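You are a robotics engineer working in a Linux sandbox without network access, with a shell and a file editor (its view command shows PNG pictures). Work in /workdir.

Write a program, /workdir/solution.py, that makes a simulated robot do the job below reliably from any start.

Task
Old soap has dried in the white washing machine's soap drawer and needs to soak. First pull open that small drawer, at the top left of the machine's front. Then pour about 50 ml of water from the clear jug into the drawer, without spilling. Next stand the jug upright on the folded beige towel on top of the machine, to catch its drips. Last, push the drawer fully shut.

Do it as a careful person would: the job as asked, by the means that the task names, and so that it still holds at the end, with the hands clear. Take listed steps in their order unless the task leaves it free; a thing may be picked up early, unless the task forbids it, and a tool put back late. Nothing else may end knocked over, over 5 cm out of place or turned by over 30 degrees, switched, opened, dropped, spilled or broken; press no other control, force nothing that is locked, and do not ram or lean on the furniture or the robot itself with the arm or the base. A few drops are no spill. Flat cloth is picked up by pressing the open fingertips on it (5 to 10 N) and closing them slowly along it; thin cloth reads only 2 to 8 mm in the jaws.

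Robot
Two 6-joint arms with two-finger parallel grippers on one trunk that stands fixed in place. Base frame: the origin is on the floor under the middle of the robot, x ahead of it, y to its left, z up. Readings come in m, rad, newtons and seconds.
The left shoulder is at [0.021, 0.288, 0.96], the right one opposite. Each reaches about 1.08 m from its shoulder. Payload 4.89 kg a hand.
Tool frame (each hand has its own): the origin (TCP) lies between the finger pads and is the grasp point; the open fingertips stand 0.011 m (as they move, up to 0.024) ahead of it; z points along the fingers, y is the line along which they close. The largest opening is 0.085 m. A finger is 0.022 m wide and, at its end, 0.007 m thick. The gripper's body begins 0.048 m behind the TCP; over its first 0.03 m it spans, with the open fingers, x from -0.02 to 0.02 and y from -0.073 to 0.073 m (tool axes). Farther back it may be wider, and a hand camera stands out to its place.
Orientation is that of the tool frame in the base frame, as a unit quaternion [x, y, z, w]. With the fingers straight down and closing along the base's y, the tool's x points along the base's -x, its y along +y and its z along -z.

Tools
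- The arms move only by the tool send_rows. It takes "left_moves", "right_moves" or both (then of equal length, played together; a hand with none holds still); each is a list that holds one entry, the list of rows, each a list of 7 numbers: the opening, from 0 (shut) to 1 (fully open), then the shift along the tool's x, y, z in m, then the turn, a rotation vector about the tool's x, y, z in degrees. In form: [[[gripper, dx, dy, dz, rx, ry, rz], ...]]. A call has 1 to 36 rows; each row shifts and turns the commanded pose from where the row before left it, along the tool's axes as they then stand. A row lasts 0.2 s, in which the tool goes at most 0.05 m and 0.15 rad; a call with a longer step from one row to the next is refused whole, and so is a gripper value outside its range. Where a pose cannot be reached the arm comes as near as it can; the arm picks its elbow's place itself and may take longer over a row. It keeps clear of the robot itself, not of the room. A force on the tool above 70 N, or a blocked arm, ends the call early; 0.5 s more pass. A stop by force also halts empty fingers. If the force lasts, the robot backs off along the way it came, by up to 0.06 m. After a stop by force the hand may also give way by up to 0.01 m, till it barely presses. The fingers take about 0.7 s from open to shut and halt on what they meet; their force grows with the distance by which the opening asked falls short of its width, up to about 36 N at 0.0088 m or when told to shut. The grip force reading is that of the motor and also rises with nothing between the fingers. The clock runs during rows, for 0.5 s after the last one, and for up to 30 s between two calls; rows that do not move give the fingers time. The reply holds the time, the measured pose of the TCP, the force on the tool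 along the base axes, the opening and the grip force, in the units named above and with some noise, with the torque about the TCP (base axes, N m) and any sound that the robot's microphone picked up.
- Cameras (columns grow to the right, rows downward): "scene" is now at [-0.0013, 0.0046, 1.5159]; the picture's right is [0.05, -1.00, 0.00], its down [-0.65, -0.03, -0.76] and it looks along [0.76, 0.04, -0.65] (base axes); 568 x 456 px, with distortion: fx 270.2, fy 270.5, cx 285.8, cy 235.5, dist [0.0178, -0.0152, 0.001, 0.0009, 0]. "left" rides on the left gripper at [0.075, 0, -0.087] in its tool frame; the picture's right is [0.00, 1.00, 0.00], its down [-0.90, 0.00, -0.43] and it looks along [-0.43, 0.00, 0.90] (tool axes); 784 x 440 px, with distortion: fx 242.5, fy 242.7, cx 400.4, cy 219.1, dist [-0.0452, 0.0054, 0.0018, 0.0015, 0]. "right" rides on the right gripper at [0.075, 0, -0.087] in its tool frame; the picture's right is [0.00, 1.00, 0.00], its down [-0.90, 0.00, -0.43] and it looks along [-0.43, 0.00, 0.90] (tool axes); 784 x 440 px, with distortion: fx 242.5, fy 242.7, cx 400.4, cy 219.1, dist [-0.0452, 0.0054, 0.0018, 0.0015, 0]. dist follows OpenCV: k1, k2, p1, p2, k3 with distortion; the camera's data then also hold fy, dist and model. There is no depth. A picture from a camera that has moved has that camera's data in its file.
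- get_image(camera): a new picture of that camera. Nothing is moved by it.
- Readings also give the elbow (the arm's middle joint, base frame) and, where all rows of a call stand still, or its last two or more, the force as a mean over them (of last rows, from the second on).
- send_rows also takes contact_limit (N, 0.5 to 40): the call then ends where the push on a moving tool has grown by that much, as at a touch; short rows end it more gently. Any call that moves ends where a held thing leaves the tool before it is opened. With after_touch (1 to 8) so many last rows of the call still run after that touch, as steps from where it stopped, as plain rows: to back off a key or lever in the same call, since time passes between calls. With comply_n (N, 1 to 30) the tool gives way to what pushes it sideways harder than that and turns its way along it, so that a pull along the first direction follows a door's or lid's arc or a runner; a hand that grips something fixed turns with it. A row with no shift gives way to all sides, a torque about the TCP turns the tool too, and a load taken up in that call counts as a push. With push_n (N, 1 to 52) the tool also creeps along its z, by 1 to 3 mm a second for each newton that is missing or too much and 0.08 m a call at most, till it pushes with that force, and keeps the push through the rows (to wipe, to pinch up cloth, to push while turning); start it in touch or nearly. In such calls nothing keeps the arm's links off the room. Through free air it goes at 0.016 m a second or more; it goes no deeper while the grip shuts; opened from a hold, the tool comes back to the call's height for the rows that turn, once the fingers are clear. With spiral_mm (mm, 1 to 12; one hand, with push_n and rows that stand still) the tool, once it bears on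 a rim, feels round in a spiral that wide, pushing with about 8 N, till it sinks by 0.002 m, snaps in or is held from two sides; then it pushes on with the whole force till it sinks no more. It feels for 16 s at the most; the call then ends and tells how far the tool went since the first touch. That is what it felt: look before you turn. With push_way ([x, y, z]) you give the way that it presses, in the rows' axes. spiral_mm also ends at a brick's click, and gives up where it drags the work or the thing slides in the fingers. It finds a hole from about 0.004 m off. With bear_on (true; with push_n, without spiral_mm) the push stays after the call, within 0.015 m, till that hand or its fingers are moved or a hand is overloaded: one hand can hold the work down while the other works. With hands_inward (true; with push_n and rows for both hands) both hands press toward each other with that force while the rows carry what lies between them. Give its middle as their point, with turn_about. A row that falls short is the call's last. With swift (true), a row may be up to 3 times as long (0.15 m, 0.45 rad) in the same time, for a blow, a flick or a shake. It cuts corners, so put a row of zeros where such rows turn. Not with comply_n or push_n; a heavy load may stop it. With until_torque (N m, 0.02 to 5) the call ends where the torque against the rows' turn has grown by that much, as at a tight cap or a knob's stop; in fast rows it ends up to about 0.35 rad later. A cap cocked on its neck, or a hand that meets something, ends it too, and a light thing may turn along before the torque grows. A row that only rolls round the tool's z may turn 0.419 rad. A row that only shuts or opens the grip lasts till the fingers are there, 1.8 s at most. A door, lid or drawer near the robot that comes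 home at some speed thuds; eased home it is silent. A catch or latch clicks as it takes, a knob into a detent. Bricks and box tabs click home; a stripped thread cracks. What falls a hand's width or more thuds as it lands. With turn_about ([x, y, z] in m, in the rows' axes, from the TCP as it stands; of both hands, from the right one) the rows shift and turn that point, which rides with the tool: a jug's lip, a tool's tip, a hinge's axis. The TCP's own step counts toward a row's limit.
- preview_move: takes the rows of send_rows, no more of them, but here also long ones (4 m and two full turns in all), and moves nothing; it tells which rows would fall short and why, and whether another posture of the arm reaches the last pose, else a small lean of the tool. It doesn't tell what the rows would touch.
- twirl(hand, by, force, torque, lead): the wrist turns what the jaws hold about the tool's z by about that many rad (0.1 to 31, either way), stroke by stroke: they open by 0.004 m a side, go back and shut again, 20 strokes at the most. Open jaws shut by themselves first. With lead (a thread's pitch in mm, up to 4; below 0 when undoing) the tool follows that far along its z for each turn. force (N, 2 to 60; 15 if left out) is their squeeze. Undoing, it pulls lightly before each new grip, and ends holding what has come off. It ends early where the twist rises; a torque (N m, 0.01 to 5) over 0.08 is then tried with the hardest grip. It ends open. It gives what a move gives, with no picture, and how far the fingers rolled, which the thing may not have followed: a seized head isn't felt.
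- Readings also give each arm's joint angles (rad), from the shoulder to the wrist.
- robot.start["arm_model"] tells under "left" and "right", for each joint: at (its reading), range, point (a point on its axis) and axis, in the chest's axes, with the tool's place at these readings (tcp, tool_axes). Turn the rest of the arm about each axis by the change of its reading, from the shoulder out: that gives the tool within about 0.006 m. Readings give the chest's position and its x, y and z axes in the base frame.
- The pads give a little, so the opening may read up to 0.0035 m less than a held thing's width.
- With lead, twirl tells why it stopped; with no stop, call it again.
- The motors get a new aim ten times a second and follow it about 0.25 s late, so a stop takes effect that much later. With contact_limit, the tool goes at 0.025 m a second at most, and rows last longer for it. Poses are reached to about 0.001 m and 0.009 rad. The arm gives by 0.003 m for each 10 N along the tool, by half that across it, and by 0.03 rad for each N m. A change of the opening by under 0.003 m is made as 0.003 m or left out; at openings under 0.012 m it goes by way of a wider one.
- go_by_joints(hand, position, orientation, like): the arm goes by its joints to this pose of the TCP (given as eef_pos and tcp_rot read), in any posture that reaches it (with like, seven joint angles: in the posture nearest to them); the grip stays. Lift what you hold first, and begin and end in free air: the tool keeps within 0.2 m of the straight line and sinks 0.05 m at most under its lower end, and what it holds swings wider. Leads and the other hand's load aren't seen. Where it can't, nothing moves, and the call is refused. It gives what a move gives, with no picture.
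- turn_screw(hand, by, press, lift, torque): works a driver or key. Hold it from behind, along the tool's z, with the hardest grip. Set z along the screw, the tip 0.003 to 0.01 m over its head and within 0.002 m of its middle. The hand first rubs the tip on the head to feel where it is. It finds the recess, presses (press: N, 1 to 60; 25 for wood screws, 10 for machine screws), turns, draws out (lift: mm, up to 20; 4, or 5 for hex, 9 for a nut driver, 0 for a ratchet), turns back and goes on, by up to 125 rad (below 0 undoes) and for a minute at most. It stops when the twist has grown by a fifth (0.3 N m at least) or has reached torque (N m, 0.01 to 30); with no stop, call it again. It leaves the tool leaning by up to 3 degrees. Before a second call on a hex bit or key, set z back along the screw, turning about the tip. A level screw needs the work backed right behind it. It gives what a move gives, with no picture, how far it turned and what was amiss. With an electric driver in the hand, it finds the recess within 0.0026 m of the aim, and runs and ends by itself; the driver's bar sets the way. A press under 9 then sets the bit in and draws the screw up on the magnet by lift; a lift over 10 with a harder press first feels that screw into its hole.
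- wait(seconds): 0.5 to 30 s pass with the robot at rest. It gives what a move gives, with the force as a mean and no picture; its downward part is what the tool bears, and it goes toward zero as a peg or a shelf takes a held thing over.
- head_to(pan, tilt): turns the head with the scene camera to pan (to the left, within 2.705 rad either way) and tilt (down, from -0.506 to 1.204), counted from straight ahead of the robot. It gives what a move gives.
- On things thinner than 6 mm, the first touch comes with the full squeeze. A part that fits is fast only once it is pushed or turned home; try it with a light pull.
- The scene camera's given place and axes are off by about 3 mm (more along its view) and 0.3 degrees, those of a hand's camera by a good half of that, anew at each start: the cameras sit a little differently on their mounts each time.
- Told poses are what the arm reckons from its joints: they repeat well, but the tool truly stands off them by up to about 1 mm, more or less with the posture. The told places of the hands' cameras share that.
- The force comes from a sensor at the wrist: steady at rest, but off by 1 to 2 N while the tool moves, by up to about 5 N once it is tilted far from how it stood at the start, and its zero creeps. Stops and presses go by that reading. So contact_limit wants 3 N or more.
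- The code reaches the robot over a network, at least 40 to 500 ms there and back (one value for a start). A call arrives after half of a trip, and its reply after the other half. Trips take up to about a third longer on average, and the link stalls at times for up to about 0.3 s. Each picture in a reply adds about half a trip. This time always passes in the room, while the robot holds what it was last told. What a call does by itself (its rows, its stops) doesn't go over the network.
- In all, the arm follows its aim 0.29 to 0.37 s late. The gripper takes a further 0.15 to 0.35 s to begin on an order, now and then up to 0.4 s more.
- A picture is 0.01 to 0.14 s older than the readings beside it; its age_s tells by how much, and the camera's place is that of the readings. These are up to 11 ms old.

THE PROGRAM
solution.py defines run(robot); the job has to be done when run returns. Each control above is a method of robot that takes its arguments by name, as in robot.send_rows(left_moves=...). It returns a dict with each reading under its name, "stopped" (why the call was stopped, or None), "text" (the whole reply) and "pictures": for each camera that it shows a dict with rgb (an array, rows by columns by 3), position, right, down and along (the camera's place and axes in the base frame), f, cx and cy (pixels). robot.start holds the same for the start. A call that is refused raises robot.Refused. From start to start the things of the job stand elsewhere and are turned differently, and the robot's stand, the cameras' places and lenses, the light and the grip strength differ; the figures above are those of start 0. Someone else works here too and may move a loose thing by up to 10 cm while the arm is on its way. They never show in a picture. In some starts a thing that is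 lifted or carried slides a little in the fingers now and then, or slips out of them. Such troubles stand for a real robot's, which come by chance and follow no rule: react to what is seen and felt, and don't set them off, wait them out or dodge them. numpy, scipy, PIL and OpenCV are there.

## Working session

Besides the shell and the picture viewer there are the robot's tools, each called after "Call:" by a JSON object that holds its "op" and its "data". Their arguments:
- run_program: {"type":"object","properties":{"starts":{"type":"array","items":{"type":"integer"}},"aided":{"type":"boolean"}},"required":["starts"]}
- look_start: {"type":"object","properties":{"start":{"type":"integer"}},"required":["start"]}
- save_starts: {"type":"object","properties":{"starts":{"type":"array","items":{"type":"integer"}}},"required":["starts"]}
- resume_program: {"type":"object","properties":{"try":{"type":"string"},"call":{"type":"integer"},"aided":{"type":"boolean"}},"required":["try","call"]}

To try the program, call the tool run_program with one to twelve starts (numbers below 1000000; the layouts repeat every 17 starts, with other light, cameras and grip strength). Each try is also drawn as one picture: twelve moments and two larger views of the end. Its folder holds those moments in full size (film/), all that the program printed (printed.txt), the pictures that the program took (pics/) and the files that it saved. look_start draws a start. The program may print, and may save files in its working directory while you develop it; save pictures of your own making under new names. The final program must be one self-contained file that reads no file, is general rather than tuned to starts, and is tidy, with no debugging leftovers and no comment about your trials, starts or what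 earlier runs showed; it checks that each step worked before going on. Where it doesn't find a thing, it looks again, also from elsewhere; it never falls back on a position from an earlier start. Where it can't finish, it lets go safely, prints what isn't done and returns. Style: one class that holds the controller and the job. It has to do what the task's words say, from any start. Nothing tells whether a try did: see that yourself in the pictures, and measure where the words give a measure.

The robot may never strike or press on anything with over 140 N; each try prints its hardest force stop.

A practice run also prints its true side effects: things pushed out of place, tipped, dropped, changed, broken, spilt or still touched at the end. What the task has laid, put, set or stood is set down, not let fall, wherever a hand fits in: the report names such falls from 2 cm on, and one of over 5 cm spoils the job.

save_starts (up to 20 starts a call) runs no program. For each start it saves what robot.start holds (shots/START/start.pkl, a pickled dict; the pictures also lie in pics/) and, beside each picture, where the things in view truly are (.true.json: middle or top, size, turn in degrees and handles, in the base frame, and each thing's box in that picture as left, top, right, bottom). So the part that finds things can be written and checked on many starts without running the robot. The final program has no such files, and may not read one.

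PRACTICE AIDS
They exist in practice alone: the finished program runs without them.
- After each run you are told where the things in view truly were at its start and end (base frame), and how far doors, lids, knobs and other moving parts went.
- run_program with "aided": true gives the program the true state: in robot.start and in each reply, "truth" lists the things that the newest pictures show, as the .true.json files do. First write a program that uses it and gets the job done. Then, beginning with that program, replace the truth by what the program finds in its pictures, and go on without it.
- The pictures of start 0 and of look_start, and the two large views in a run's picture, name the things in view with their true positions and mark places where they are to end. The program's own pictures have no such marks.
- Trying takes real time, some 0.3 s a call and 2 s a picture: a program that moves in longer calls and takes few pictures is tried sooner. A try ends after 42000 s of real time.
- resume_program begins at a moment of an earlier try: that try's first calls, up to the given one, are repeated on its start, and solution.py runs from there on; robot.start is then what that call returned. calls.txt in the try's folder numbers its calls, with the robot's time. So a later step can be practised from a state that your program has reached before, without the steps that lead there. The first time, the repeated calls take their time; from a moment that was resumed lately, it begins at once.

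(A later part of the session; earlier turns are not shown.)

```bash
cd /workdir/dev && cat p3_see.py && cat w_log.py tail.py off.py && ls /workdir /workdir/dev && cat pour0.py
```

```text
    # ---- Reading pictures ----

    def look(self, camera):
        return dict(self.robot.get_image(camera=camera)["pictures"][camera], camera=camera)

    @staticmethod
    def viewpoint(target, distance, slope, bearing):
        """Tool pose whose camera looks down at the target by slope degrees, clear of the fingers."""
        return (shift(target) @ pointing(slope, bearing) @ shift(0, 0, -distance)
                @ turn(1, np.radians(7)) @ shift(-HAND_CAMERA))

    def look_at(self, hand, target, bearing):
        """A hand camera's picture of the target from about this bearing."""
        choices = grid([0.26, 0.32, 0.39, 0.47], [60, 50, 40], bearing + np.array([0, -15, 15]))
        poses = np.array([self.viewpoint(target, *choice) for choice in choices])
        clear = np.flatnonzero(self.leeway(hand, poses, grip=1.0) > 0.025)
        if not len(clear):
            return None
        self.grip[hand] = 1.0
        self.travel(hand, poses[clear[0]])
        return self.look(hand)


    @staticmethod
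    def project(picture, points):
        """Pixels of the points, as complex numbers: column + i row."""
        local = (points - np.asarray(picture["position"])) @ np.transpose([picture[k] for k in ("right", "down", "along")])
        spot = (local[..., 0] + 1j * local[..., 1]) / np.maximum(local[..., 2], 1e-3)
        k1, k2, p1, p2, k3 = picture["dist"]
        square = np.minimum(spot.real ** 2 + spot.imag ** 2, 5)
        spot = (spot * (1 + square * (k1 + square * (k2 + square * k3)) + 2 * (p2 * spot.real + p1 * spot.imag))
                + square * (p2 + 1j * p1))
        return picture["f"] * spot.real + picture["cx"] - 0.5 + 1j * (picture["fy"] * spot.imag + picture["cy"] - 0.5)

    @staticmethod
    def sample(image, pixels):
        flat = np.pad(pixels.ravel(), (0, -pixels.size % 1024)).astype(np.complex64)
        values = cv2.remap(image, flat.view(np.float32).reshape(-1, 1024, 2), None, cv2.INTER_LINEAR)
        return values.reshape(-1, *image.shape[2:])[:pixels.size].reshape(pixels.shape + image.shape[2:])

    @staticmethod
    def fingers(picture):
        """Where a hand camera's own dark fingers hide the view."""
        dark = (cv2.GaussianBlur(picture["rgb"].max(2), (0, 0), 1.5) < 45).astype(np.uint8)
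        dark[:int(picture["cy"]) + 12] = 0
        return (cv2.dilate(dark, np.ones((7, 7), np.uint8)) > 0) & (picture["camera"] in SIDE)

    def slopes(self, picture, blur, mix=(0.6, 0.3, 0.1)):
        """The gradient of a mix of the colours, scaled so that faint and strong edges count alike."""
        light = np.log(picture["rgb"].astype(np.float32) + 12) @ np.float32(mix)
        light = cv2.GaussianBlur(light, (0, 0), blur) - 0.8 * cv2.GaussianBlur(light, (0, 0), 4 * blur)
        slopes = np.dstack([cv2.Sobel(light, cv2.CV_32F, 1, 0), cv2.Sobel(light, cv2.CV_32F, 0, 1)]) * blur / 8
        slopes /= np.sqrt(cv2.GaussianBlur((slopes ** 2).sum(2), (0, 0), 3 * blur) + 0.004 ** 2)[..., None]
        slopes[self.fingers(picture)] = 0
        return slopes

    def grain(self, picture, blur):
        """The run of fine edges whichever side is brighter: their gradient with its angle doubled."""
        slopes = self.slopes(picture, 1.0).view(np.complex64)
        return cv2.GaussianBlur((slopes ** 2 / (np.abs(slopes) + 1e-6)).view(np.float32), (0, 0), blur)

    def traced(self, picture, field, path):
        pixels = self.project(picture, path)
        steps = np.diff(pixels)
        values = self.sample(field, pixels[..., 1:] - steps / 2).view(np.complex64)[..., 0]
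        return values, steps / (np.abs(steps) + 1e-9)

    def across(self, picture, slopes, path):
        """For each step of the path, how clearly the picture is brighter on its left."""
        values, steps = self.traced(picture, slopes, path)
        return (values.conj() * steps).imag

    def along(self, picture, grain, path):
        """For each step of the path, how clearly an edge runs along it."""
        values, steps = self.traced(picture, grain, path)
        return -(values.conj() * steps ** 2).real

    def climb(self, score, guess, spread, rounds=10, count=150):
        """The parameters near the guess with the highest score, by the cross-entropy method."""
        mean, cover = np.array(guess, float), np.diag(np.square(spread))
        for _ in range(rounds):
            tries = self.random.multivariate_normal(mean, cover, count)
            tries[0] = mean
            best = tries[np.argsort(-score(tries))[:count // 10]]
            cover = 0.2 * cover + 0.8 * (best - mean).T @ (best - mean) / len(best)
            mean = best.mean(0)
        return mean, score(mean[None])[0]

    def silhouette(self, picture, points):
        pixels = self.project(picture, points)
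        corners = np.clip(np.stack([pixels.real, pixels.imag], -1), -3000, 3000)
        mask = np.zeros(picture["rgb"].shape[:2], np.uint8)
        return cv2.fillConvexPoly(mask, cv2.convexHull((corners * 8).astype(np.int32)), 1, shift=3)

    def tints(self, picture):
        """How much redder and bluer than the machine's top each pixel is, and whether an arm or the jug hides it."""
        hidden = self.fingers(picture)
        if picture["camera"] == "scene":
            ball = np.vstack([np.roll(ring(0.9, 0, 8), axis, 1) for axis in range(3)])
            for hand in SIDE:
                for centre, radius in zip(*self.balls(hand, self.aim[hand], self.grip[hand])):
                    if np.dot(centre - picture["position"], picture["along"]) > 0.1:
                        hidden |= self.silhouette(picture, centre + radius * ball) > 0
        jug = self.held_jug() if self.holder else self.jug
        if jug is not None:
            for part in (self.jug_points()[:-12], grid([0.05, 0.1], [-0.008, 0.008], [0.04, 0.145])):
                hidden |= self.silhouette(picture, apply(jug, part)) > 0
        rgb = cv2.GaussianBlur(picture["rgb"].astype(np.float32), (0, 0), 1)
        tints = np.log((rgb[..., ::2] + 8) / (rgb[..., 1:2] + 8))
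        glare = rgb.max(2) > 249
        top = self.silhouette(picture, apply(self.machine, grid([0.03, 0.56], [-0.48, 0.1], [TOP - 0.1, TOP]))) > 0
        tints -= np.median(tints[top & ~hidden & ~glare], 0)
        tints[glare & (tints[..., 1] > -0.05) | (rgb.max(2) < 35)] = 0
        return tints[..., 0], tints[..., 1], hidden

    def cover(self, picture, signs, shape, poses):
        """For each pose, the evidence that the shape's silhouette covers, in square metres."""
        pixel = np.dot(poses[:, :3, 3].mean(0) - picture["position"], picture["along"]) / picture["f"]
        return pixel ** 2 * np.array([np.vdot(signs, self.silhouette(picture, points)) for points in apply(poses, shape)])

    def spot(self, picture, signs, shape):
        """The place on the machine's top where the inside of the shape shows the most evidence, or None."""
        poses = self.machine @ shift(grid(np.arange(0.06, 0.54, 0.01), np.arange(-0.52, 0.1, 0.01), [TOP]))
        inside = np.vstack([shape.mean(0) + (shape - shape.mean(0)) * part for part in (0.3, 0.6, 0.9)])
        scores = self.sample(signs, self.project(picture, apply(poses, inside))).mean(1)
        return poses[scores.argmax()] if scores.max() > 0.15 else None

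    # ---- Seeing the machine, the towel and the bottle ----

    def machine_score(self, picture, blur):
        front, left, right, back, low = 0.0265, 0.109, -0.487, 0.575, 0.03
        paths = [outline([(front, left, TOP), (front, left, low), (front, right, low), (front, right, TOP),
                          (back, right, TOP), (back, left, TOP), (front, left, TOP), (front, right, TOP)], 0.04),
                 outline([(0.021, -0.314, 0.816), (0.021, -0.462, 0.816), (0.021, -0.462, 0.786),
                          (0.021, -0.314, 0.786), (0.021, -0.314, 0.816)], 0.02)]
        slopes = self.slopes(picture, blur)
        return lambda places: np.hstack([self.across(picture, slopes, apply(planar(places), path))
                                         for path in paths]).mean(1)

    def find_machine(self):
        places = grid(np.arange(0.4, 0.95, 0.02), np.arange(-0.3, 0.45, 0.02), np.radians(np.arange(-21, 22, 3)))
        for pan, tilt in ((-0.08, 0.75), (0.2, 0.85), (-0.35, 0.85)):
            self.state = self.robot.head_to(pan=pan, tilt=tilt)
            picture = self.look("scene")
            guess = places[np.argmax(self.machine_score(picture, 3)(places))]
            place, score = self.climb(self.machine_score(picture, 1.5), guess, [0.012, 0.012, 0.03])
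            if score > 1.0:
                self.machine = planar(place)
                return
        raise RuntimeError("the washing machine is not in sight")

    def refine_machine(self, picture):
        place = [*self.machine[:2, 3], heading(self.machine)]
        for blur, spread in ((3, 0.008), (1.2, 0.002)):
            place, score = self.climb(self.machine_score(picture, blur), place, [spread, spread, 2 * spread])
        if score < 0.8:
            raise RuntimeError("the machine's front does not look as expected from close by")
        self.machine = planar(place)

    def seen_opening(self, picture):
        """How far the drawer stands out, by the bright top of its front; too little to show that counts as shut."""
        paths = [outline([(0.023, -0.105, 0.822), (0.041, -0.105, 0.822), (0.041, 0.105, 0.822),
                          (0.023, 0.105, 0.822), (0.023, 0.105, 0.735)], 0.005),
                 outline([(0.075, 0.082, 0.814), (0.047, 0.082, 0.814)], 0.005)]
        openings, slopes = np.arange(0.03, 0.205, 0.001), self.slopes(picture, 2)
        scores = np.hstack([self.across(picture, slopes, apply(self.machine @ shift(-openings, 0, 0), path))
                            for path in paths]).mean(1)
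        return openings[scores.argmax()] if scores.max() > 0.7 else 0.0

    def locate(self, pictures, colour, shape, last, turns):
        """The pose of a thing of this colour and shape on the top, sought near its last one, or None."""
        evidence = [np.clip(colour(red, blue), hidden - 1.0, 1).astype(np.float32)
                    for red, blue, hidden in map(self.tints, pictures)]
        guess = self.spot(pictures[0], evidence[0], shape) if last is None else last
        if guess is None:
            return None

        def score(places):
            return (sum(self.cover(picture, signs, shape, guess @ planar(places))
                        for picture, signs in zip(pictures, evidence)) - 0.02 * norm(places * [1, 1, 0.02], axis=1))

        fits = []
        for angles in turns:
            places = grid(*[np.linspace(-0.08, 0.08, 5)] * 2, np.radians(angles))
            fits.append(self.climb(score, places[np.argmax(score(places))], [0.02, 0.02, 0.03 * len(angles)], 7, 60))
        place, area = max(fits, key=lambda fit: fit[1])
        return guess @ planar(place) if area > 0.004 else None

    def see_bottle(self, pictures):
        shape = np.vstack([grid([-0.04, 0.04], [-0.076, 0.076], [0, 0.19]), grid([0], [-0.025, 0.03], [0.28])])
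        seen = self.locate(pictures, lambda red, blue: np.maximum(10 * np.minimum(blue, 2 * red) - 1, -0.4),
                           shape, self.bottle, [[0]])
        self.bottle = self.bottle if seen is None else seen

    def see_towel(self, pictures):
        shape = np.vstack([grid([-x, x], [-0.082, 0.082], [z])
                           for x, z in ((0.1, 0), (0.112, 0.02), (0.085, 0.045), (0.03, 0.054))])
        seen = self.locate(pictures, lambda red, blue: np.minimum(0.5 * red - blue - 0.065, blue + 0.26) / 0.03,
                           shape, self.towel, [range(-36, 37, 18), range(54, 127, 18)])
        self.towel = self.towel if seen is None else seen
        return seen is not None

    # ---- Seeing the jug ----

    def standing(self, poses):
        """The poses made upright and put on what lies under them, the towel or the machine's top."""
        local = np.abs((inv(self.towel) @ poses)[..., :2, 3])
        height = np.where(np.all(local < [0.11, 0.08], -1), TOWEL_PRESSED, TOP)
        return shift(poses[..., 0, 3], poses[..., 1, 3], height) @ turn(2, heading(poses))

    def glimpse_jug(self, picture):
        """Roughly where the jug stands, by the tint of its water, or None."""
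        red, blue, hidden = self.tints(picture)
        signs = np.where(hidden, 0, np.clip(np.minimum(-red - 0.02, blue + 0.08) / 0.04, -1, 1)).astype(np.float32)
        return self.spot(picture, signs, np.vstack([ring(0.06, height, 8)[1:] for height in (0, 0.04, 0.08, 0.16)]))

    @staticmethod
    def jug_outline(picture, poses):
        """Paths of the rim's two edges, the wall's outer and inner outlines and the near side of the foot."""
        eye = apply(inv(poses), [picture["position"]])[..., 0, :]
        facing = np.arctan2(eye[..., 1], eye[..., 0])[..., None]
        spread = np.arccos(np.minimum(radius_at(eye[..., 2]) / norm(eye[..., :2], axis=-1), 1))[..., None]
        paths = [polar(FOOT_RADIUS, facing + spread * np.linspace(-1, 1, 15), 0.002)]
        for inset, heights in ((0, np.linspace(0.01, JUG_HEIGHT, 19)), (WALL, np.linspace(0.08, JUG_HEIGHT, 10))):
            paths += [polar(radius_at(heights) - inset, facing + way * spread, heights) for way in (1, -1)]
            paths.append(ring(RIM_RADIUS - inset, JUG_HEIGHT, 44))
        return [apply(poses, path) for path in paths]

    @staticmethod
    def handle_outline(picture, poses):
        bends = np.array([[0.057, 0, 0.039], [0.0895, 0, 0.05], [0.093, 0, 0.134], [0.057, 0, 0.143]])
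        paths = []
        for start, end, count in zip(bends, bends[1:], (6, 13, 6)):
            core = apply(poses, start + (end - start) * np.linspace(0.1, 0.9, count)[:, None])
            aside = np.cross(core - picture["position"], core[..., -1:, :] - core[..., :1, :])
            paths += [core + radius * aside / norm(aside, axis=-1, keepdims=True) for radius in (0.0051, -0.0051)]
        return paths

    @staticmethod
    def water_line(poses, level):
        """Path along which water that stands this high on the jug's axis meets the wall."""
        angles, up = np.linspace(0, 2 * np.pi, 61), poses[..., 2, :3, None]
        rise = (up[..., 0, :] * np.cos(angles) + up[..., 1, :] * np.sin(angles)) / up[..., 2, :]
        heights = (np.asarray(level)[..., None] - (FOOT_RADIUS - WALL) * rise) / (1 + FLARE * rise)
        return apply(poses, polar(radius_at(heights) - WALL / 2, angles, heights))

    def match(self, picture, grain, paths):
        return np.concatenate([self.along(picture, grain, path) for path in paths], -1).mean(-1)

    def fit_jug(self, picture, guess, reach):
        """The upright jug within reach of the guess that fits the picture best, and how well."""
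        steps = np.arange(-reach, reach + 1e-3, 0.004)
        poses = self.standing(shift(grid(steps, steps, [0])) @ guess)
        scores = self.match(picture, self.grain(picture, 2.5), self.jug_outline(picture, poses))
        grains, fits = [self.grain(picture, blur) for blur in (1.5, 0.5)], []
        for pose in poses[np.argsort(-scores)[:4]]:
            offset = np.zeros(3)
            for grain, spread in zip(grains, (0.003, 0.0007)):
                offset, score = self.climb(
                    lambda offsets: self.match(picture, grain, self.jug_outline(picture, shift(offsets) @ pose)),
                    offset, [spread] * 3, 7, 100)
            fits.append((shift(offset) @ pose, score))
        return max(fits, key=lambda fit: fit[1])

    def fit_handle(self, pictures, poses):
        """The bearing of the handle, from pictures and the jug's place in each."""
        turns = np.radians(np.arange(0, 360, 2))
        return turns[np.argmax(sum(
            self.match(picture, self.grain(picture, 1), self.handle_outline(picture, shift(pose[:3, 3]) @ turn(2, turns)))
            for picture, pose in zip(pictures, poses)))]

    def fit_hold(self, picture, upright=True):
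        """The pose of the jug in the hand, how well it fits and, if it is upright, the level of its water."""
        pivot = turn(2, np.arctan2(self.hold[1, 3], self.hold[0, 3])) @ shift(PINCH_RADIUS, 0, self.hold[2, 3])
        pinched, levels = self.held_jug() @ pivot, np.arange(0.035, 0.115, 0.0005)
        grains = [self.grain(picture, blur) for blur in (2, 1.1, 0.5)]
        fine, broad = self.slopes(picture, 1.5), self.slopes(picture, 2.5) + self.slopes(picture, 2.5, (1.3, -0.8, -0.5))

        def posed(slides):
            return pinched @ turn(0, slides[..., 3]) @ turn(1, slides[..., 4]) @ shift(slides[..., :3]) @ inv(pivot)

        def score(slides, grain):
            poses = posed(slides)
            water = -self.across(picture, fine, self.water_line(poses, slides[:, 5])).mean(1) if upright else 0.6
            return 0.72 * self.match(picture, grain, self.jug_outline(picture, poses)) + 0.2 * water

        far = grid([0], [-0.003, 0, 0.003], np.arange(-0.03, 0.007, 0.003),
                   np.radians(np.arange(-12, 13, 2)), np.radians(np.arange(-8, 5, 2)), [0])
        far = far[np.argsort(-self.match(picture, grains[0], self.jug_outline(picture, posed(far))))[:4]]
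        spread, fits = np.array([0.001, 0.0015, 0.0015, 0.015, 0.01, 0.002]), []
        for slide in [np.zeros(6), *far, *self.random.normal(0, 1.5 * spread, (6 if upright else 2, 6))]:
            slide[5] = levels[np.argmin(self.across(picture, broad, self.water_line(posed(slide), levels)).mean(1))]
            for grain, part in zip(grains, (1, 0.4, 0.2)):
                slide, fit = self.climb(lambda slides: score(slides, grain), slide, part * spread, 6, 100)
            fits.append((slide, fit))
        slide, fit = self.climb(lambda slides: score(slides, grains[-1]), max(fits, key=lambda fit: fit[1])[0], 0.2 * spread, 15)
        return posed(slide), fit, slide[5]

import pickle, time, sys
np.set_printoptions(precision=4, suppress=True, linewidth=200)
class Dev(SoapDrawerJob):
    def __init__(s, robot):
        super().__init__(robot); s.T={}; s.n=0; s.t0=time.time(); s.note(robot.start)
    def note(s, rep):
        for t in rep.get('truth') or []: s.T[t['name']]=t
    def loc(s,P): return (P if s.machine is None else inv(s.machine)@P)[:3,3]
    def play(s, hand, poses, **kw):
        try: r=super().play(hand, poses, **kw)
        finally:
            st=s.state; print('  %s t%.1f w%.0f n%d'%(hand[0],st['time'],time.time()-s.t0,len(poses)), s.loc(s.measured(hand)), 'F',st[hand+'_contact_force'],'w',st[hand+'_width'],kw or '',(st['stopped'] or '')[:70],[l for l in st['text'].split('\n') if 'ound' in l] or '')
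        return r
    def look(s, camera):
        rep=s.robot.get_image(camera=camera); s.note(rep); s.n+=1; p=dict(rep['pictures'][camera],camera=camera); tag=sys._getframe(1).f_code.co_name.replace('_','')
        pickle.dump(dict(pic=p,truth=dict(s.T),state={k:v for k,v in s.state.items() if k!='pictures'},aim=dict(s.aim),grip=dict(s.grip),hold=s.hold,holder=s.holder,machine=s.machine,opening=s.opening,jug=s.jug,towel=s.towel,bottle=s.bottle,empty_weight=s.empty_weight),open('shot_%02d_%s_%s.pkl'%(s.n,tag,camera),'wb'))
        print(' shot',s.n,tag,camera)
        return p
    def weight(s,hand):
        w=super().weight(hand); print('  weight %.2f (%.2f)'%(w,w-s.empty_weight),'grip',s.state[hand+'_grasp_force']); return w
    def fit_hold(s,p,upright=True):
        pose,score,level=super().fit_hold(p,upright); h=inv(pose)@s.aim[s.holder]
        print(' HOLD score %.2f level %.4f (%.0f ml) z %.4f tilt %.1f'%(score,level,s.volume(level),h[2,3],np.degrees(np.arccos(pose[2,2]))),'change',np.round(Rotation.from_matrix((inv(s.held_jug())@pose)[:3,:3]).as_rotvec(degrees=True),1),'foot',s.loc(pose),'true tilt',s.T.get('water jug',{}).get('tilt'))
        return pose,score,level
    def fit_jug(s,p,g,r):
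        pose,score=super().fit_jug(p,g,r); j=s.T.get('water jug'); e=''
        if j: e=(pose-shift(*j['centre'][:2],j['foot_top_z'][0])@turn(2,np.radians(j['yaw']))@shift(0.024,0,0))[:3,3]
        print(' JUG %.2f'%score,s.loc(pose),'err',e); return pose,score
    def seen_opening(s,p):
        o=super().seen_opening(p); print(' OPENING %.3f'%o,s.T.get('washing machine soap drawer',{}).get('now')); return o
    def see_towel(s,ps):
        r=super().see_towel(ps); t=s.T.get('folded hand towel')
        print(' TOWEL',r,s.towel is not None and (s.loc(s.towel),t and s.towel[:2,3]-t['centre'][:2])); return r
def wrap(name):
    def f(s,*a):
        print('>',name,*[np.round(x,1) for x in a if np.isscalar(x) and not isinstance(x,str)]); r=getattr(SoapDrawerJob,name)(s,*a)
        if np.isscalar(r): print('<',name,r)
        return r
    setattr(Dev,name,f)
for n in 'survey find_jug open_drawer pull_by_grip pull_by_wall shut_drawer take set_down after_slip put_aside fetch bring_over_drawer gauge tip hover_over_towel stands_on_towel let_go'.split(): wrap(n)
def run(robot):
    d=Dev(robot); d.run(); d.look('scene'); print('.'*1500)


def run(robot):
    SoapDrawerJob(robot).run()
from data import *
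import time
G={}
def build(*parts):
    src=''.join(open('/workdir/dev/%s.py'%n).read() for n in ('p0_head','p1_arm','p2_plan','p3_see')+parts)
    exec(compile(src,'all','exec'),G); C=G['SoapDrawerJob']; s=C.__new__(C); s.random=np.random.default_rng(0); s.machine=s.jug=s.towel=s.bottle=None; s.opening=0; return s
def use(s,d):
    s.state=d['state']; s.aim=d['aim']; s.grip=d['grip']; s.hold=d['hold']; s.holder=d['holder']
    return dict(d['pic'],camera='scene' if d['pic']['rgb'].shape[1]<600 else 'right')
def shot(r,n): return pickle.load(open(glob.glob('/workdir/runs/%s/shot_%02d_*.pkl'%(r.replace('_','_start'),n))[0],'rb'))
def restore(s,d):
    p=use(s,d)
    for k in ('machine','jug','towel','bottle','opening'): setattr(s,k,d[k])
    return d['pic'] if 'camera' in d['pic'] else p
/workdir:
dev
pics
runs
shots
solution.py
start0

/workdir/dev:
b1.py
b2.py
base.py
c1.py
c2.py
cam.py
d1.py
d2.py
d3.py
d4.py
d5.py
d6.py
data.py
e1.py
e2.py
e3.py
e4.py
e5.py
e6.py
e7.py
fake.py
h1.py
j1.py
j2.py
j3.py
j4.py
j5.py
j6.py
k0.py
kin.py
lay.py
m1.py
m2.py
mk.sh
mont.py
off.py
p0_head.py
p1_arm.py
p2_plan.py
p3_see.py
p4_tmp.py
p5_job.py
pour0.py
show.py
showp.py
sub.py
t.py
t1.py
t2.py
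t3.py
t4.py
t_plan.py
t_plan2.py
tail.py
vis.py
w_data.py
w_log.py
z1.py
def setup(robot):
    d=Dev(robot); d.grip['right']=0
    H=np.array([0.583,0.076,0]); ax=unit([-1,0.08,0]); lf=np.cross(ax,UP); F=np.column_stack([-ax,lf,UP])
    def M(x,y,z): return H+F@[x,y,z]
    a=np.radians(-85); u=np.array([np.cos(a),np.sin(a),0]); C=np.array([0.739,0.032,0.85])+u*0.024
    az=155;pitch=15
    n=np.array([np.cos(np.radians(az)),np.sin(np.radians(az)),0]); t=np.cross(UP,n)
    z=-UP*np.cos(np.radians(pitch))-t*np.sin(np.radians(pitch))-n*0.037
    R=frame(z,t); G=C+n*0.0515+UP*0.146
    lip0=C-n*0.0535+UP*0.16
    def hold(lip,yaw,tilt):
        Y=Rot.from_euler('z',yaw-az,degrees=True); m=Y.apply(n)
        Q=(Rot.from_rotvec(np.cross(m,UP)*np.radians(tilt))*Y).as_matrix()
        return lip+Q@(G-lip0),Q@R
    d.cmd['right']=hold(M(-0.055,0.05,1.04),90,0)
    return d,M,F,hold
```

```bash
cd /workdir && cat dev/t_plan.py dev/t_plan2.py dev/d2.py dev/z1.py dev/showp.py dev/data.py dev/sub.py; ls runs | tail -30; ls runs/013_start20 | head -50
```

```text
import sys,time,pickle,types; sys.path.insert(0,'/workdir/dev')
exec(''.join(open('/workdir/dev/%s.py'%f).read() for f in('p0_head','p1_arm','p2_plan')))
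from lay import *; import kin
np.set_printoptions(precision=3,suppress=True,linewidth=200)
BY=[0,0.03,-0.06,-0.11,-0.1,-0.17,0.03,-0.11,-0.11,0.05,-0.07,0.0,-0.08,-0.16,0.02,-0.12,0.04]
def setup(n):
    st=pickle.load(open('/workdir/shots/%d/start.pkl'%n,'rb')); J=SoapDrawerJob(types.SimpleNamespace(start=st))
    T=layout(n); m=mframe(T); J.machine=shift(m[0],m[1],0)@turn(2,m[2])
    j=T['water jug']; J.jug=shift(*j['centre'][:2],TOP)@turn(2,np.radians(j['yaw']+180))@shift(-0.024,0,0)
    t=T['folded hand towel']; J.towel=shift(*t['centre'][:2],TOP)@turn(2,np.radians(t['yaw']))
    J.bottle=J.machine@shift(0.41,BY[n],TOP); J.opening=0.18
    return J
def desc(J,h): return 'd%4.0f lean %3.0f side %d'%(np.degrees(np.arctan2(h[1,3],h[0,3])),np.degrees(np.arcsin(-h[2,0])),np.sign(np.cross(h[:3,3],h[:3,0])[2]))
if __name__=='__main__':
  for n in range(17):
    J=setup(n)
    if n==0:
        for h in SIDE:
            q=J.joints(h,J.aim[h]); print(q,np.delete(J.state[h+'_joint angles'],2),np.abs(J.links(h,q)[-1]-J.aim[h]).max())
        print(J.pinch(0,1,15))
    J.aim={h:J.rest_pose(h) for h in SIDE}
    t0=time.time(); h=J.plan_pinch(True)
    if h is None:
        hand,h=J.plan_fetch(); print(n,'fetch',hand,desc(J,h),'%.1f'%(time.time()-t0))
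        r=J.landing_route(hand,h,shift(0,0,LIFT)@J.jug,J.near_spots()); J.jug=shift(0,0,-LIFT)@r[-1]@inv(h); print('   to',(inv(J.machine)@J.jug)[:3,3],np.degrees(heading(J.jug)))
        h=J.plan_pinch(True)
    print(n,desc(J,h),J.best_swing(h),'%.1f'%(time.time()-t0),J.leeway('right',J.jug@h,skip=('jug',),grip=.45))
from t_plan import *
rng=np.random.default_rng(1); N=0;F=0;bad=0
for k in range(150):
    J=setup(k%17); J.aim={h:J.rest_pose(h) for h in SIDE}
    while 1:
        a=rng.uniform(0,6.28); d=rng.uniform(0,0.1); jug=shift(d*np.cos(a),d*np.sin(a),0)@J.jug@turn(2,rng.uniform(0,6.28))
        L=(inv(J.machine)@jug)[:3,3]
        if L[0]>0.075 and L[1]<0.055 and J.distance(apply(jug,J.jug_points()),('jug','machine')).min()>0.005: break
    J.jug=jug; t0=time.time(); msg=''
    try:
        h=J.plan_pinch(True)
        if h is None:
            F+=1; hand,h=J.plan_fetch(); msg='fetch '+hand
            r=J.landing_route(hand,h,shift(0,0,LIFT)@J.jug,J.near_spots()); J.jug=shift(0,0,-LIFT)@r[-1]@inv(h)
            h=J.plan_pinch(True)
        if h is None: msg+=' FAIL'
    except RuntimeError as e: msg+=' FAIL '+str(e)
    if msg or time.time()-t0>3: print(k%17,jug[:2,3],L[:2],'%.0f'%np.degrees(heading(jug)),msg,'%.1f'%(time.time()-t0),flush=True)
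from off import *
s=build('p5_job'); d=pickle.load(open(glob.glob('/workdir/runs/013_start24/shot_04*')[0],'rb')); d3=pickle.load(open(glob.glob('/workdir/runs/013_start24/shot_03*')[0],'rb')); use(s,d3)
for k in ('machine','jug','towel','bottle'): setattr(s,k,d[k])
np.set_printoptions(precision=3,suppress=True,linewidth=200)
s.grip['right']=0.55; level = pointing(2, 15) @ turn(2, -np.pi / 2); before = s.machine @ shift(- 0.04, 0, 0.7545) @ level
a,b=s.joints('right',np.array([s.aim['right'],before]))
for q in np.linspace(a,b,12):
    P=s.links('right',q)[-1]; c,r=s.balls('right',P,.55); o=s.balls('left',s.aim['left'],1)[0]; D=s.distance(c)-r
    print(q,'%.3f'%s.leeway('right',P),'wrist %.3f other %.3f dist %.3f %d'%(c[-1,0],norm(c[:,None]-o[8:],axis=-1).min(),D.min(),D.argmin()),apply(inv(s.machine),c)[D.argmin()])
print(s.jug[:3,3],s.bottle[:3,3])
import sys,glob,pickle; sys.path.insert(0,'/workdir/dev')
from data import *
ims=[]
for a in sys.argv[3:]:
    r,n=a.split(':'); f=glob.glob('/workdir/runs/%s/shot_%02d_*.pkl'%(r.replace('_','_start'),int(n)))[0]
    d=pickle.load(open(f,'rb')); p=d['pic']; c=proj(p,apply(d['machine'],[[-0.06,0.085,0.8]]))[0]
    im,o=zoom(p,c,100,110,3); im=(255*(im/255.)**0.8).astype(np.uint8); cv2.putText(im,a,(5,15),0,0.5,(255,0,0),1); ims.append(cv2.copyMakeBorder(im,0,660-im.shape[0],0,600-im.shape[1],0))
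save(sys.argv[1],ims,int(sys.argv[2]))
import sys,glob,pickle; sys.path.insert(0,'/workdir/dev')
from cam import *
out=sys.argv[1]; cols=int(sys.argv[2]); ims=[]
for a in sys.argv[3:]:
    r,n=a.split(':'); f=glob.glob('/workdir/runs/%s/shot_%02d_*.pkl'%(r.replace('_','_start'),int(n)))[0]
    im=pickle.load(open(f,'rb'))['pic']['rgb'].copy(); cv2.putText(im,a,(5,15),0,0.5,(255,0,0),1); ims.append(im)
save(out,ims,cols)
import glob,pickle,sys,re
sys.path.insert(0,'/workdir/dev')
from cam import *; from vis import *
exec(open('/workdir/dev/p0_head.py').read().split('class SoapDrawerJob')[0])
RUNS=sorted(glob.glob('/workdir/runs/009_*')+glob.glob('/workdir/runs/010_*'),key=lambda s:int(s.split('start')[1]))
def shots(run,tag): return [pickle.load(open(f,'rb')) for f in sorted(glob.glob(run+'/shot_*_%s_*.pkl'%tag))]
def num(run): return int(run.split('start')[1])
def draw(im,p,pts,col=(255,0,0),k=1,o=(0,0),dots=False):
    uv=(proj(p,pts)-o+0.5)*k-0.5
    if dots:
        for q in uv: cv2.circle(im,tuple((q*16).astype(int).tolist()),12,col,-1,cv2.LINE_AA,4)
    else: cv2.polylines(im,[(uv*16).astype(np.int32)],False,col,1,cv2.LINE_AA,4)
def true_machine(run):
    T=shots(run,'survey')[0]['truth']; H=np.array(T['washing machine soap drawer']['handles'][0])
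    ys=[]; T=pickle.load(open(sorted(glob.glob(run+'/shot*'))[-1],'rb'))['truth']
    for k,l in (('washing machine start button',(0.0227,-0.445)),('washing machine power button',(0.0227,-0.34)),('washing machine program dial',(0.014,-0.185))):
        if k in T: d=np.array(T[k]['centre'])-H; ys.append(np.arctan2(d[1],d[0])-np.arctan2(l[1],l[0]))
    return np.array([H[0],H[1],np.mean(ys)])
def frame(m): return shift(m[0],m[1],0)@turn(2,m[2])
def true_jug(T,off=0.024):
    j=T['water jug']; return shift(*j['centre'][:2],j['foot_top_z'][0])@turn(2,np.radians(j['yaw']+180))@shift(-off,0,0)
def true_towel(T):
    t=T['folded hand towel']; return shift(*t['centre'][:2],TOP)@turn(2,np.radians(t['yaw']))
def zoom(p,c,hw,hh,k):
    x0,y0=int(max(c[0]-hw,0)),int(max(c[1]-hh,0))
    return cv2.resize(p['rgb'][y0:y0+2*hh,x0:x0+2*hw],None,fx=k,fy=k,interpolation=cv2.INTER_CUBIC),(x0,y0)
def sub(f,a,b):
    f='/workdir/dev/'+f; s=open(f).read(); assert s.count(a)==1,(f,a,s.count(a)); open(f,'w').write(s.replace(a,b))
008_start0
009_start19
009_start24
009_start29
010_start18
010_start20
010_start21
010_start22
010_start23
010_start25
010_start26
010_start27
010_start28
010_start30
010_start31
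010_start32
011_start27
012_start27
013_start19
013_start20
013_start21
013_start22
013_start23
013_start24
013_start25
013_start26
013_start27
013_start28
013_start29
013_start31
calls.txt
film
film.png
pics
printed.txt
shot_01_findmachine_scene.pkl
shot_02_viewsoftop_scene.pkl
shot_03_viewdrawer_right.pkl
shot_04_viewdrawer_right.pkl
shot_05_viewdrawer_right.pkl
shot_06_lookat_right.pkl
shot_07_lookat_right.pkl
shot_08_jugstillthere_right.pkl
shot_09_jugstillthere_right.pkl
shot_10_checkhold_right.pkl
shot_11_checkhold_right.pkl
shot_12_checkhold_right.pkl
shot_13_gauge_right.pkl
shot_14_gauge_right.pkl
shot_15_gauge_right.pkl
shot_16_gauge_right.pkl
shot_17_gauge_right.pkl
shot_18_tip_right.pkl
shot_19_gauge_right.pkl
shot_20_gauge_right.pkl
shot_21_gauge_right.pkl
shot_22_checkhold_right.pkl
shot_23_hoverovertowel_scene.pkl
shot_24_lookat_right.pkl
shot_25_lookat_right.pkl
shot_26_standsontowel_scene.pkl
shot_27_viewdrawer_right.pkl
shot_28_viewdrawer_right.pkl
shot_29_viewdrawer_right.pkl
shot_30_run_scene.pkl
solution.py
```

```bash
cd /workdir && cut -c1-230 runs/013_start26/printed.txt | head -120
```

```text
  l t2.9 w5 n11 [0.3592 0.5495 1.2802] F [0.6, 0.7, 0.6] w 0.0852   
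  r t5.8 w10 n11 [ 0.3589 -0.5497  1.2809] F [0.3, -0.6, -0.7] w 0.0852   
 shot 1 findmachine scene
> survey
 shot 2 viewsoftop scene
 TOWEL True (array([ 0.2107, -0.255 ,  0.85  ]), array([ 0.0091, -0.01  ]))
> open_drawer
  r t12.6 w25 n20 [-0.1155 -0.0295  1.0272] F [0.0, -0.4, 0.6] w 0.0852   
 shot 3 viewdrawer right
> pull_by_grip
  r t17.2 w37 n18 [-0.0411 -0.0001  0.754 ] F [-1.7, 0.1, 0.6] w 0.0472   
  r t20.0 w43 n2 [ 0.004  -0.0004  0.754 ] F [-2.7, 0.1, 0.2] w 0.0472 {'contact_limit': 4} stopped in row 2 (right hand): the force on the tool changed by as muc 
  r t21.0 w45 n1 [-0.004  -0.0005  0.7548] F [-1.5, 0.6, 1.0] w 0.0472   
  r t23.3 w51 n5 [-0.0041 -0.0002  0.7559] F [-2.0, 0.6, 4.8] w 0.0244   
  r t25.8 w57 n9 [-0.0884 -0.0002  0.7561] F [-0.2, 3.4, 5.7] w 0.024   
  r t29.0 w64 n5 [-0.0886 -0.0003  0.756 ] F [-1.5, 0.8, 0.8] w 0.0468   
  r t31.8 w69 n6 [-0.1169 -0.0004  0.9056] F [-0.1, 0.6, 0.7] w 0.0468   
  r t36.6 w78 n16 [-0.1135 -0.0295  1.028 ] F [0.6, 0.1, 1.3] w 0.0848   
 shot 4 viewdrawer right
 OPENING 0.084 0.0844
> pull_by_wall
  r t38.5 w82 n5 [-0.0176  0.0397  0.9207] F [-0.3, -0.1, 0.3] w 0.0   
  r t39.6 w85 n2 [-0.0178  0.0391  0.8709] F [0.4, 0.2, -0.3] w 0.0   
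  r t42.4 w91 n2 [-0.0179  0.0393  0.8187] F [0.3, -0.1, 0.1] w 0.0 {'contact_limit': 5}  
  r t45.3 w99 n11 [-0.1226  0.0386  0.8182] F [1.5, -0.3, 0.1] w 0.0   
  r t46.3 w102 n1 [-0.1109  0.0388  0.8183] F [0.9, 0.6, 0.0] w 0.0   
  r t47.6 w105 n3 [-0.1109  0.0387  0.9186] F [0.8, 0.0, 0.0] w 0.0   
  r t49.1 w108 n4 [-0.1141 -0.0302  1.0281] F [1.3, -0.5, 0.0] w 0.0852   
 shot 5 viewdrawer right
 OPENING 0.182 0.1811
> bring_over_drawer
> find_jug
  r t51.8 w114 n9 [ 0.1945 -0.0367  1.098 ] F [0.2, 0.4, -0.8] w 0.0852   
 shot 6 lookat right
 JUG 0.79 [0.2263 0.0008 0.8519] err [-0.0025 -0.004   0.0019]
  r t54.5 w121 n8 [0.17   0.0026 1.0976] F [1.0, -0.4, 0.9] w 0.0852   
 shot 7 lookat right
 JUG 0.77 [0.2235 0.004  0.8522] err [-0.005  -0.0005  0.0022]
> take
  r t57.0 w127 n6 [0.1644 0.0255 1.0564] F [0.4, -0.6, -0.5] w 0.0384   
 shot 8 jugstillthere right
 JUG 0.84 [0.2256 0.0015 0.853 ] err [-0.0032 -0.0032  0.003 ]
  r t58.2 w132 n1 [0.1705 0.0266 1.043 ] F [0.3, 0.4, -0.4] w 0.0384   
  r t61.3 w138 n2 [0.1902 0.0417 0.9876] F [0.5, 0.0, 0.8] w 0.0384 {'contact_limit': 3.5}  
 shot 9 jugstillthere right
 JUG 0.68 [0.2255 0.0019 0.8531] err [-0.0032 -0.0028  0.0031]
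  r t62.5 w142 n1 [0.1899 0.0418 0.9875] F [0.5, 0.0, 0.6] w 0.0384   
  weight -0.73 (-0.73) grip 0.0
  r t65.9 w150 n5 [0.1899 0.0415 0.9877] F [1.0, -0.7, 1.5] w 0.0072   
  r t67.8 w155 n4 [0.1899 0.0424 1.0051] F [0.6, 0.0, -7.2] w 0.0072   
  weight 7.01 (7.74) grip 23.1
 shot 10 checkhold right
 HOLD score 0.54 level 0.1164 (853 ml) z 0.1338 tilt 0.5 change [ 0.3 -0.5  0. ] foot [0.2219 0.0016 0.8713] true tilt 1
< take True
  r t80.2 w191 n17 [-0.0569  0.0464  1.0039] F [1.6, -0.1, -6.2] w 0.006 {'contact_limit': 3.5}  
  weight 6.34 (7.07) grip 23.0
 shot 11 checkhold right
 HOLD score 0.65 level 0.0789 (555 ml) z 0.1423 tilt 11.8 change [-8.5  8.2  0.5] foot [-0.0312  0.0079  0.8594] true tilt 12
  r t85.0 w206 n5 [-0.0564  0.0484  1.0127] F [0.7, -0.3, -6.1] w 0.006 {'contact_limit': 3.5}  
  weight 5.88 (6.61) grip 22.8
 shot 12 checkhold right
 HOLD score 0.51 level 0.0805 (568 ml) z 0.1435 tilt 2.7 change [ 2.  -1.9  0. ] foot [-0.0621 -0.0068  0.87  ] true tilt 0
< bring_over_drawer 0
> gauge
 shot 13 gauge right
 HOLD score 0.49 level 0.0807 (569 ml) z 0.1431 tilt 2.8 change [-0.4 -0.4 -0. ] foot [-0.0626 -0.006   0.87  ] true tilt 0
 shot 14 gauge right
 HOLD score 0.49 level 0.0804 (567 ml) z 0.1435 tilt 2.6 change [ 0.3  0.4 -0. ] foot [-0.0619 -0.0068  0.87  ] true tilt 0
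 shot 15 gauge right
 HOLD score 0.50 level 0.0808 (570 ml) z 0.1433 tilt 2.8 change [-0.2 -0.4 -0. ] foot [-0.0626 -0.0063  0.8699] true tilt 0
< gauge 568.7449579648742
> tip 0 57.3 62.4
  r t96.9 w263 n18 [-0.0574  0.1173  0.9577] F [-0.8, 1.6, 24.7] w 0.0304   
Not done: pouring the water, standing the jug on the towel, shutting the drawer; the right arm stopped short (out of reach).
> let_go
> put_aside
The hands could not be brought clear: there is no clear way for the jug.
 shot 16 run scene
......................................................................................................................................................................................................................................
```

```bash
cd /workdir && for r in 19 20 21 22 23 25 27 28 29 31; do echo $r $(ls runs/013_start$r | grep -n -A1 _tip_ | tr '\n' ' '); done; ls runs | head -20; for r in runs/00[3-8]* runs/012*; do echo $r $(ls $r/pics | wc -l); done; grep -h -A3 "^> tip" runs/013_start19/printed.txt | cut -c1-250
```

```text
19 20:shot_15_tip_right.pkl 21-shot_16_gauge_right.pkl
20 23:shot_18_tip_right.pkl 24-shot_19_gauge_right.pkl
21 20:shot_15_tip_right.pkl 21-shot_16_gauge_right.pkl
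22 20:shot_15_tip_right.pkl 21-shot_16_gauge_right.pkl
23 22:shot_17_tip_right.pkl 23-shot_18_gauge_right.pkl
25 20:shot_15_tip_right.pkl 21-shot_16_gauge_right.pkl -- 25:shot_20_tip_right.pkl 26-shot_21_gauge_right.pkl
27 20:shot_15_tip_right.pkl 21-shot_16_gauge_right.pkl -- 25:shot_20_tip_right.pkl 26-shot_21_gauge_right.pkl
28 20:shot_15_tip_right.pkl 21-shot_16_gauge_right.pkl
29 26:shot_21_tip_right.pkl 27-shot_22_gauge_right.pkl -- 30:shot_25_tip_right.pkl 31-shot_26_gauge_right.pkl
31 25:shot_20_tip_right.pkl 26-shot_21_gauge_right.pkl
002_start0
003_start0
004_start0
005_start0
006_start0
007_start0
008_start0
009_start19
009_start24
009_start29
010_start18
010_start20
010_start21
010_start22
010_start23
010_start25
010_start26
010_start27
010_start28
010_start30
runs/003_start0 0
runs/004_start0 0
runs/005_start0 0
runs/006_start0 0
runs/007_start0 0
runs/008_start0 0
runs/012_start27 2
> tip 0 58.9 64.0
  r t93.1 w259 n18 [-0.0556  0.1249  0.934 ] F [-0.7, 0.2, -7.0] w 0.0047   
 shot 15 tip right
 HOLD score 0.62 level 0.0677 (469 ml) z 0.1326 tilt 49.2 change [ 1.2  1.3 -0. ] foot [-0.0556  0.1896  0.806 ] true tilt 49ls: cannot access 'runs/003_start0/pics': No such file or directory
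ls: cannot access 'runs/004_start0/pics': No such file or directory
ls: cannot access 'runs/005_start0/pics': No such file or directory
ls: cannot access 'runs/006_start0/pics': No such file or directory
ls: cannot access 'runs/007_start0/pics': No such file or directory
ls: cannot access 'runs/008_start0/pics': No such file or directory
```

```bash
cd /workdir && python3 dev/z1.py /tmp/z.png 3 013_19:16 013_20:19 013_21:16 013_22:16 013_28:16 013_31:21; ls runs/00[5-8]*; ls pics | head -30
```

```text
runs/005_start0:
calls.txt
film.png
printed.txt
shot_1.pkl
shot_10.pkl
shot_11.pkl
shot_12.pkl
shot_13.pkl
shot_14.pkl
shot_15.pkl
shot_2.pkl
shot_3.pkl
shot_4.pkl
shot_5.pkl
shot_6.pkl
shot_7.pkl
shot_8.pkl
shot_9.pkl
solution.py

runs/006_start0:
calls.txt
film.png
printed.txt
shot_1.pkl
shot_10.pkl
shot_2.pkl
shot_3.pkl
shot_4.pkl
shot_5.pkl
shot_6.pkl
shot_7.pkl
shot_8.pkl
shot_9.pkl
solution.py

runs/007_start0:
calls.txt
film.png
printed.txt
shot_1.pkl
shot_2.pkl
shot_21.pkl
shot_22.pkl
shot_23.pkl
shot_3.pkl
shot_4.pkl
shot_5.pkl
shot_6.pkl
shot_l60a.pkl
shot_l62a.pkl
shot_l64a.pkl
shot_l66a.pkl
shot_l68a.pkl
shot_lup0.pkl
shot_lup1.pkl
shot_r60.pkl
shot_r62.pkl
shot_r64.pkl
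shot_r66.pkl
shot_r68.pkl
shot_up0.pkl
shot_up1.pkl
solution.py

runs/008_start0:
calls.txt
film.png
printed.txt
shot_a.pkl
shot_b.pkl
shot_c.pkl
shot_d.pkl
shot_e.pkl
shot_f.pkl
shot_g.pkl
solution.py
a.png
b.png
m0.png
m1.png
m2.png
```

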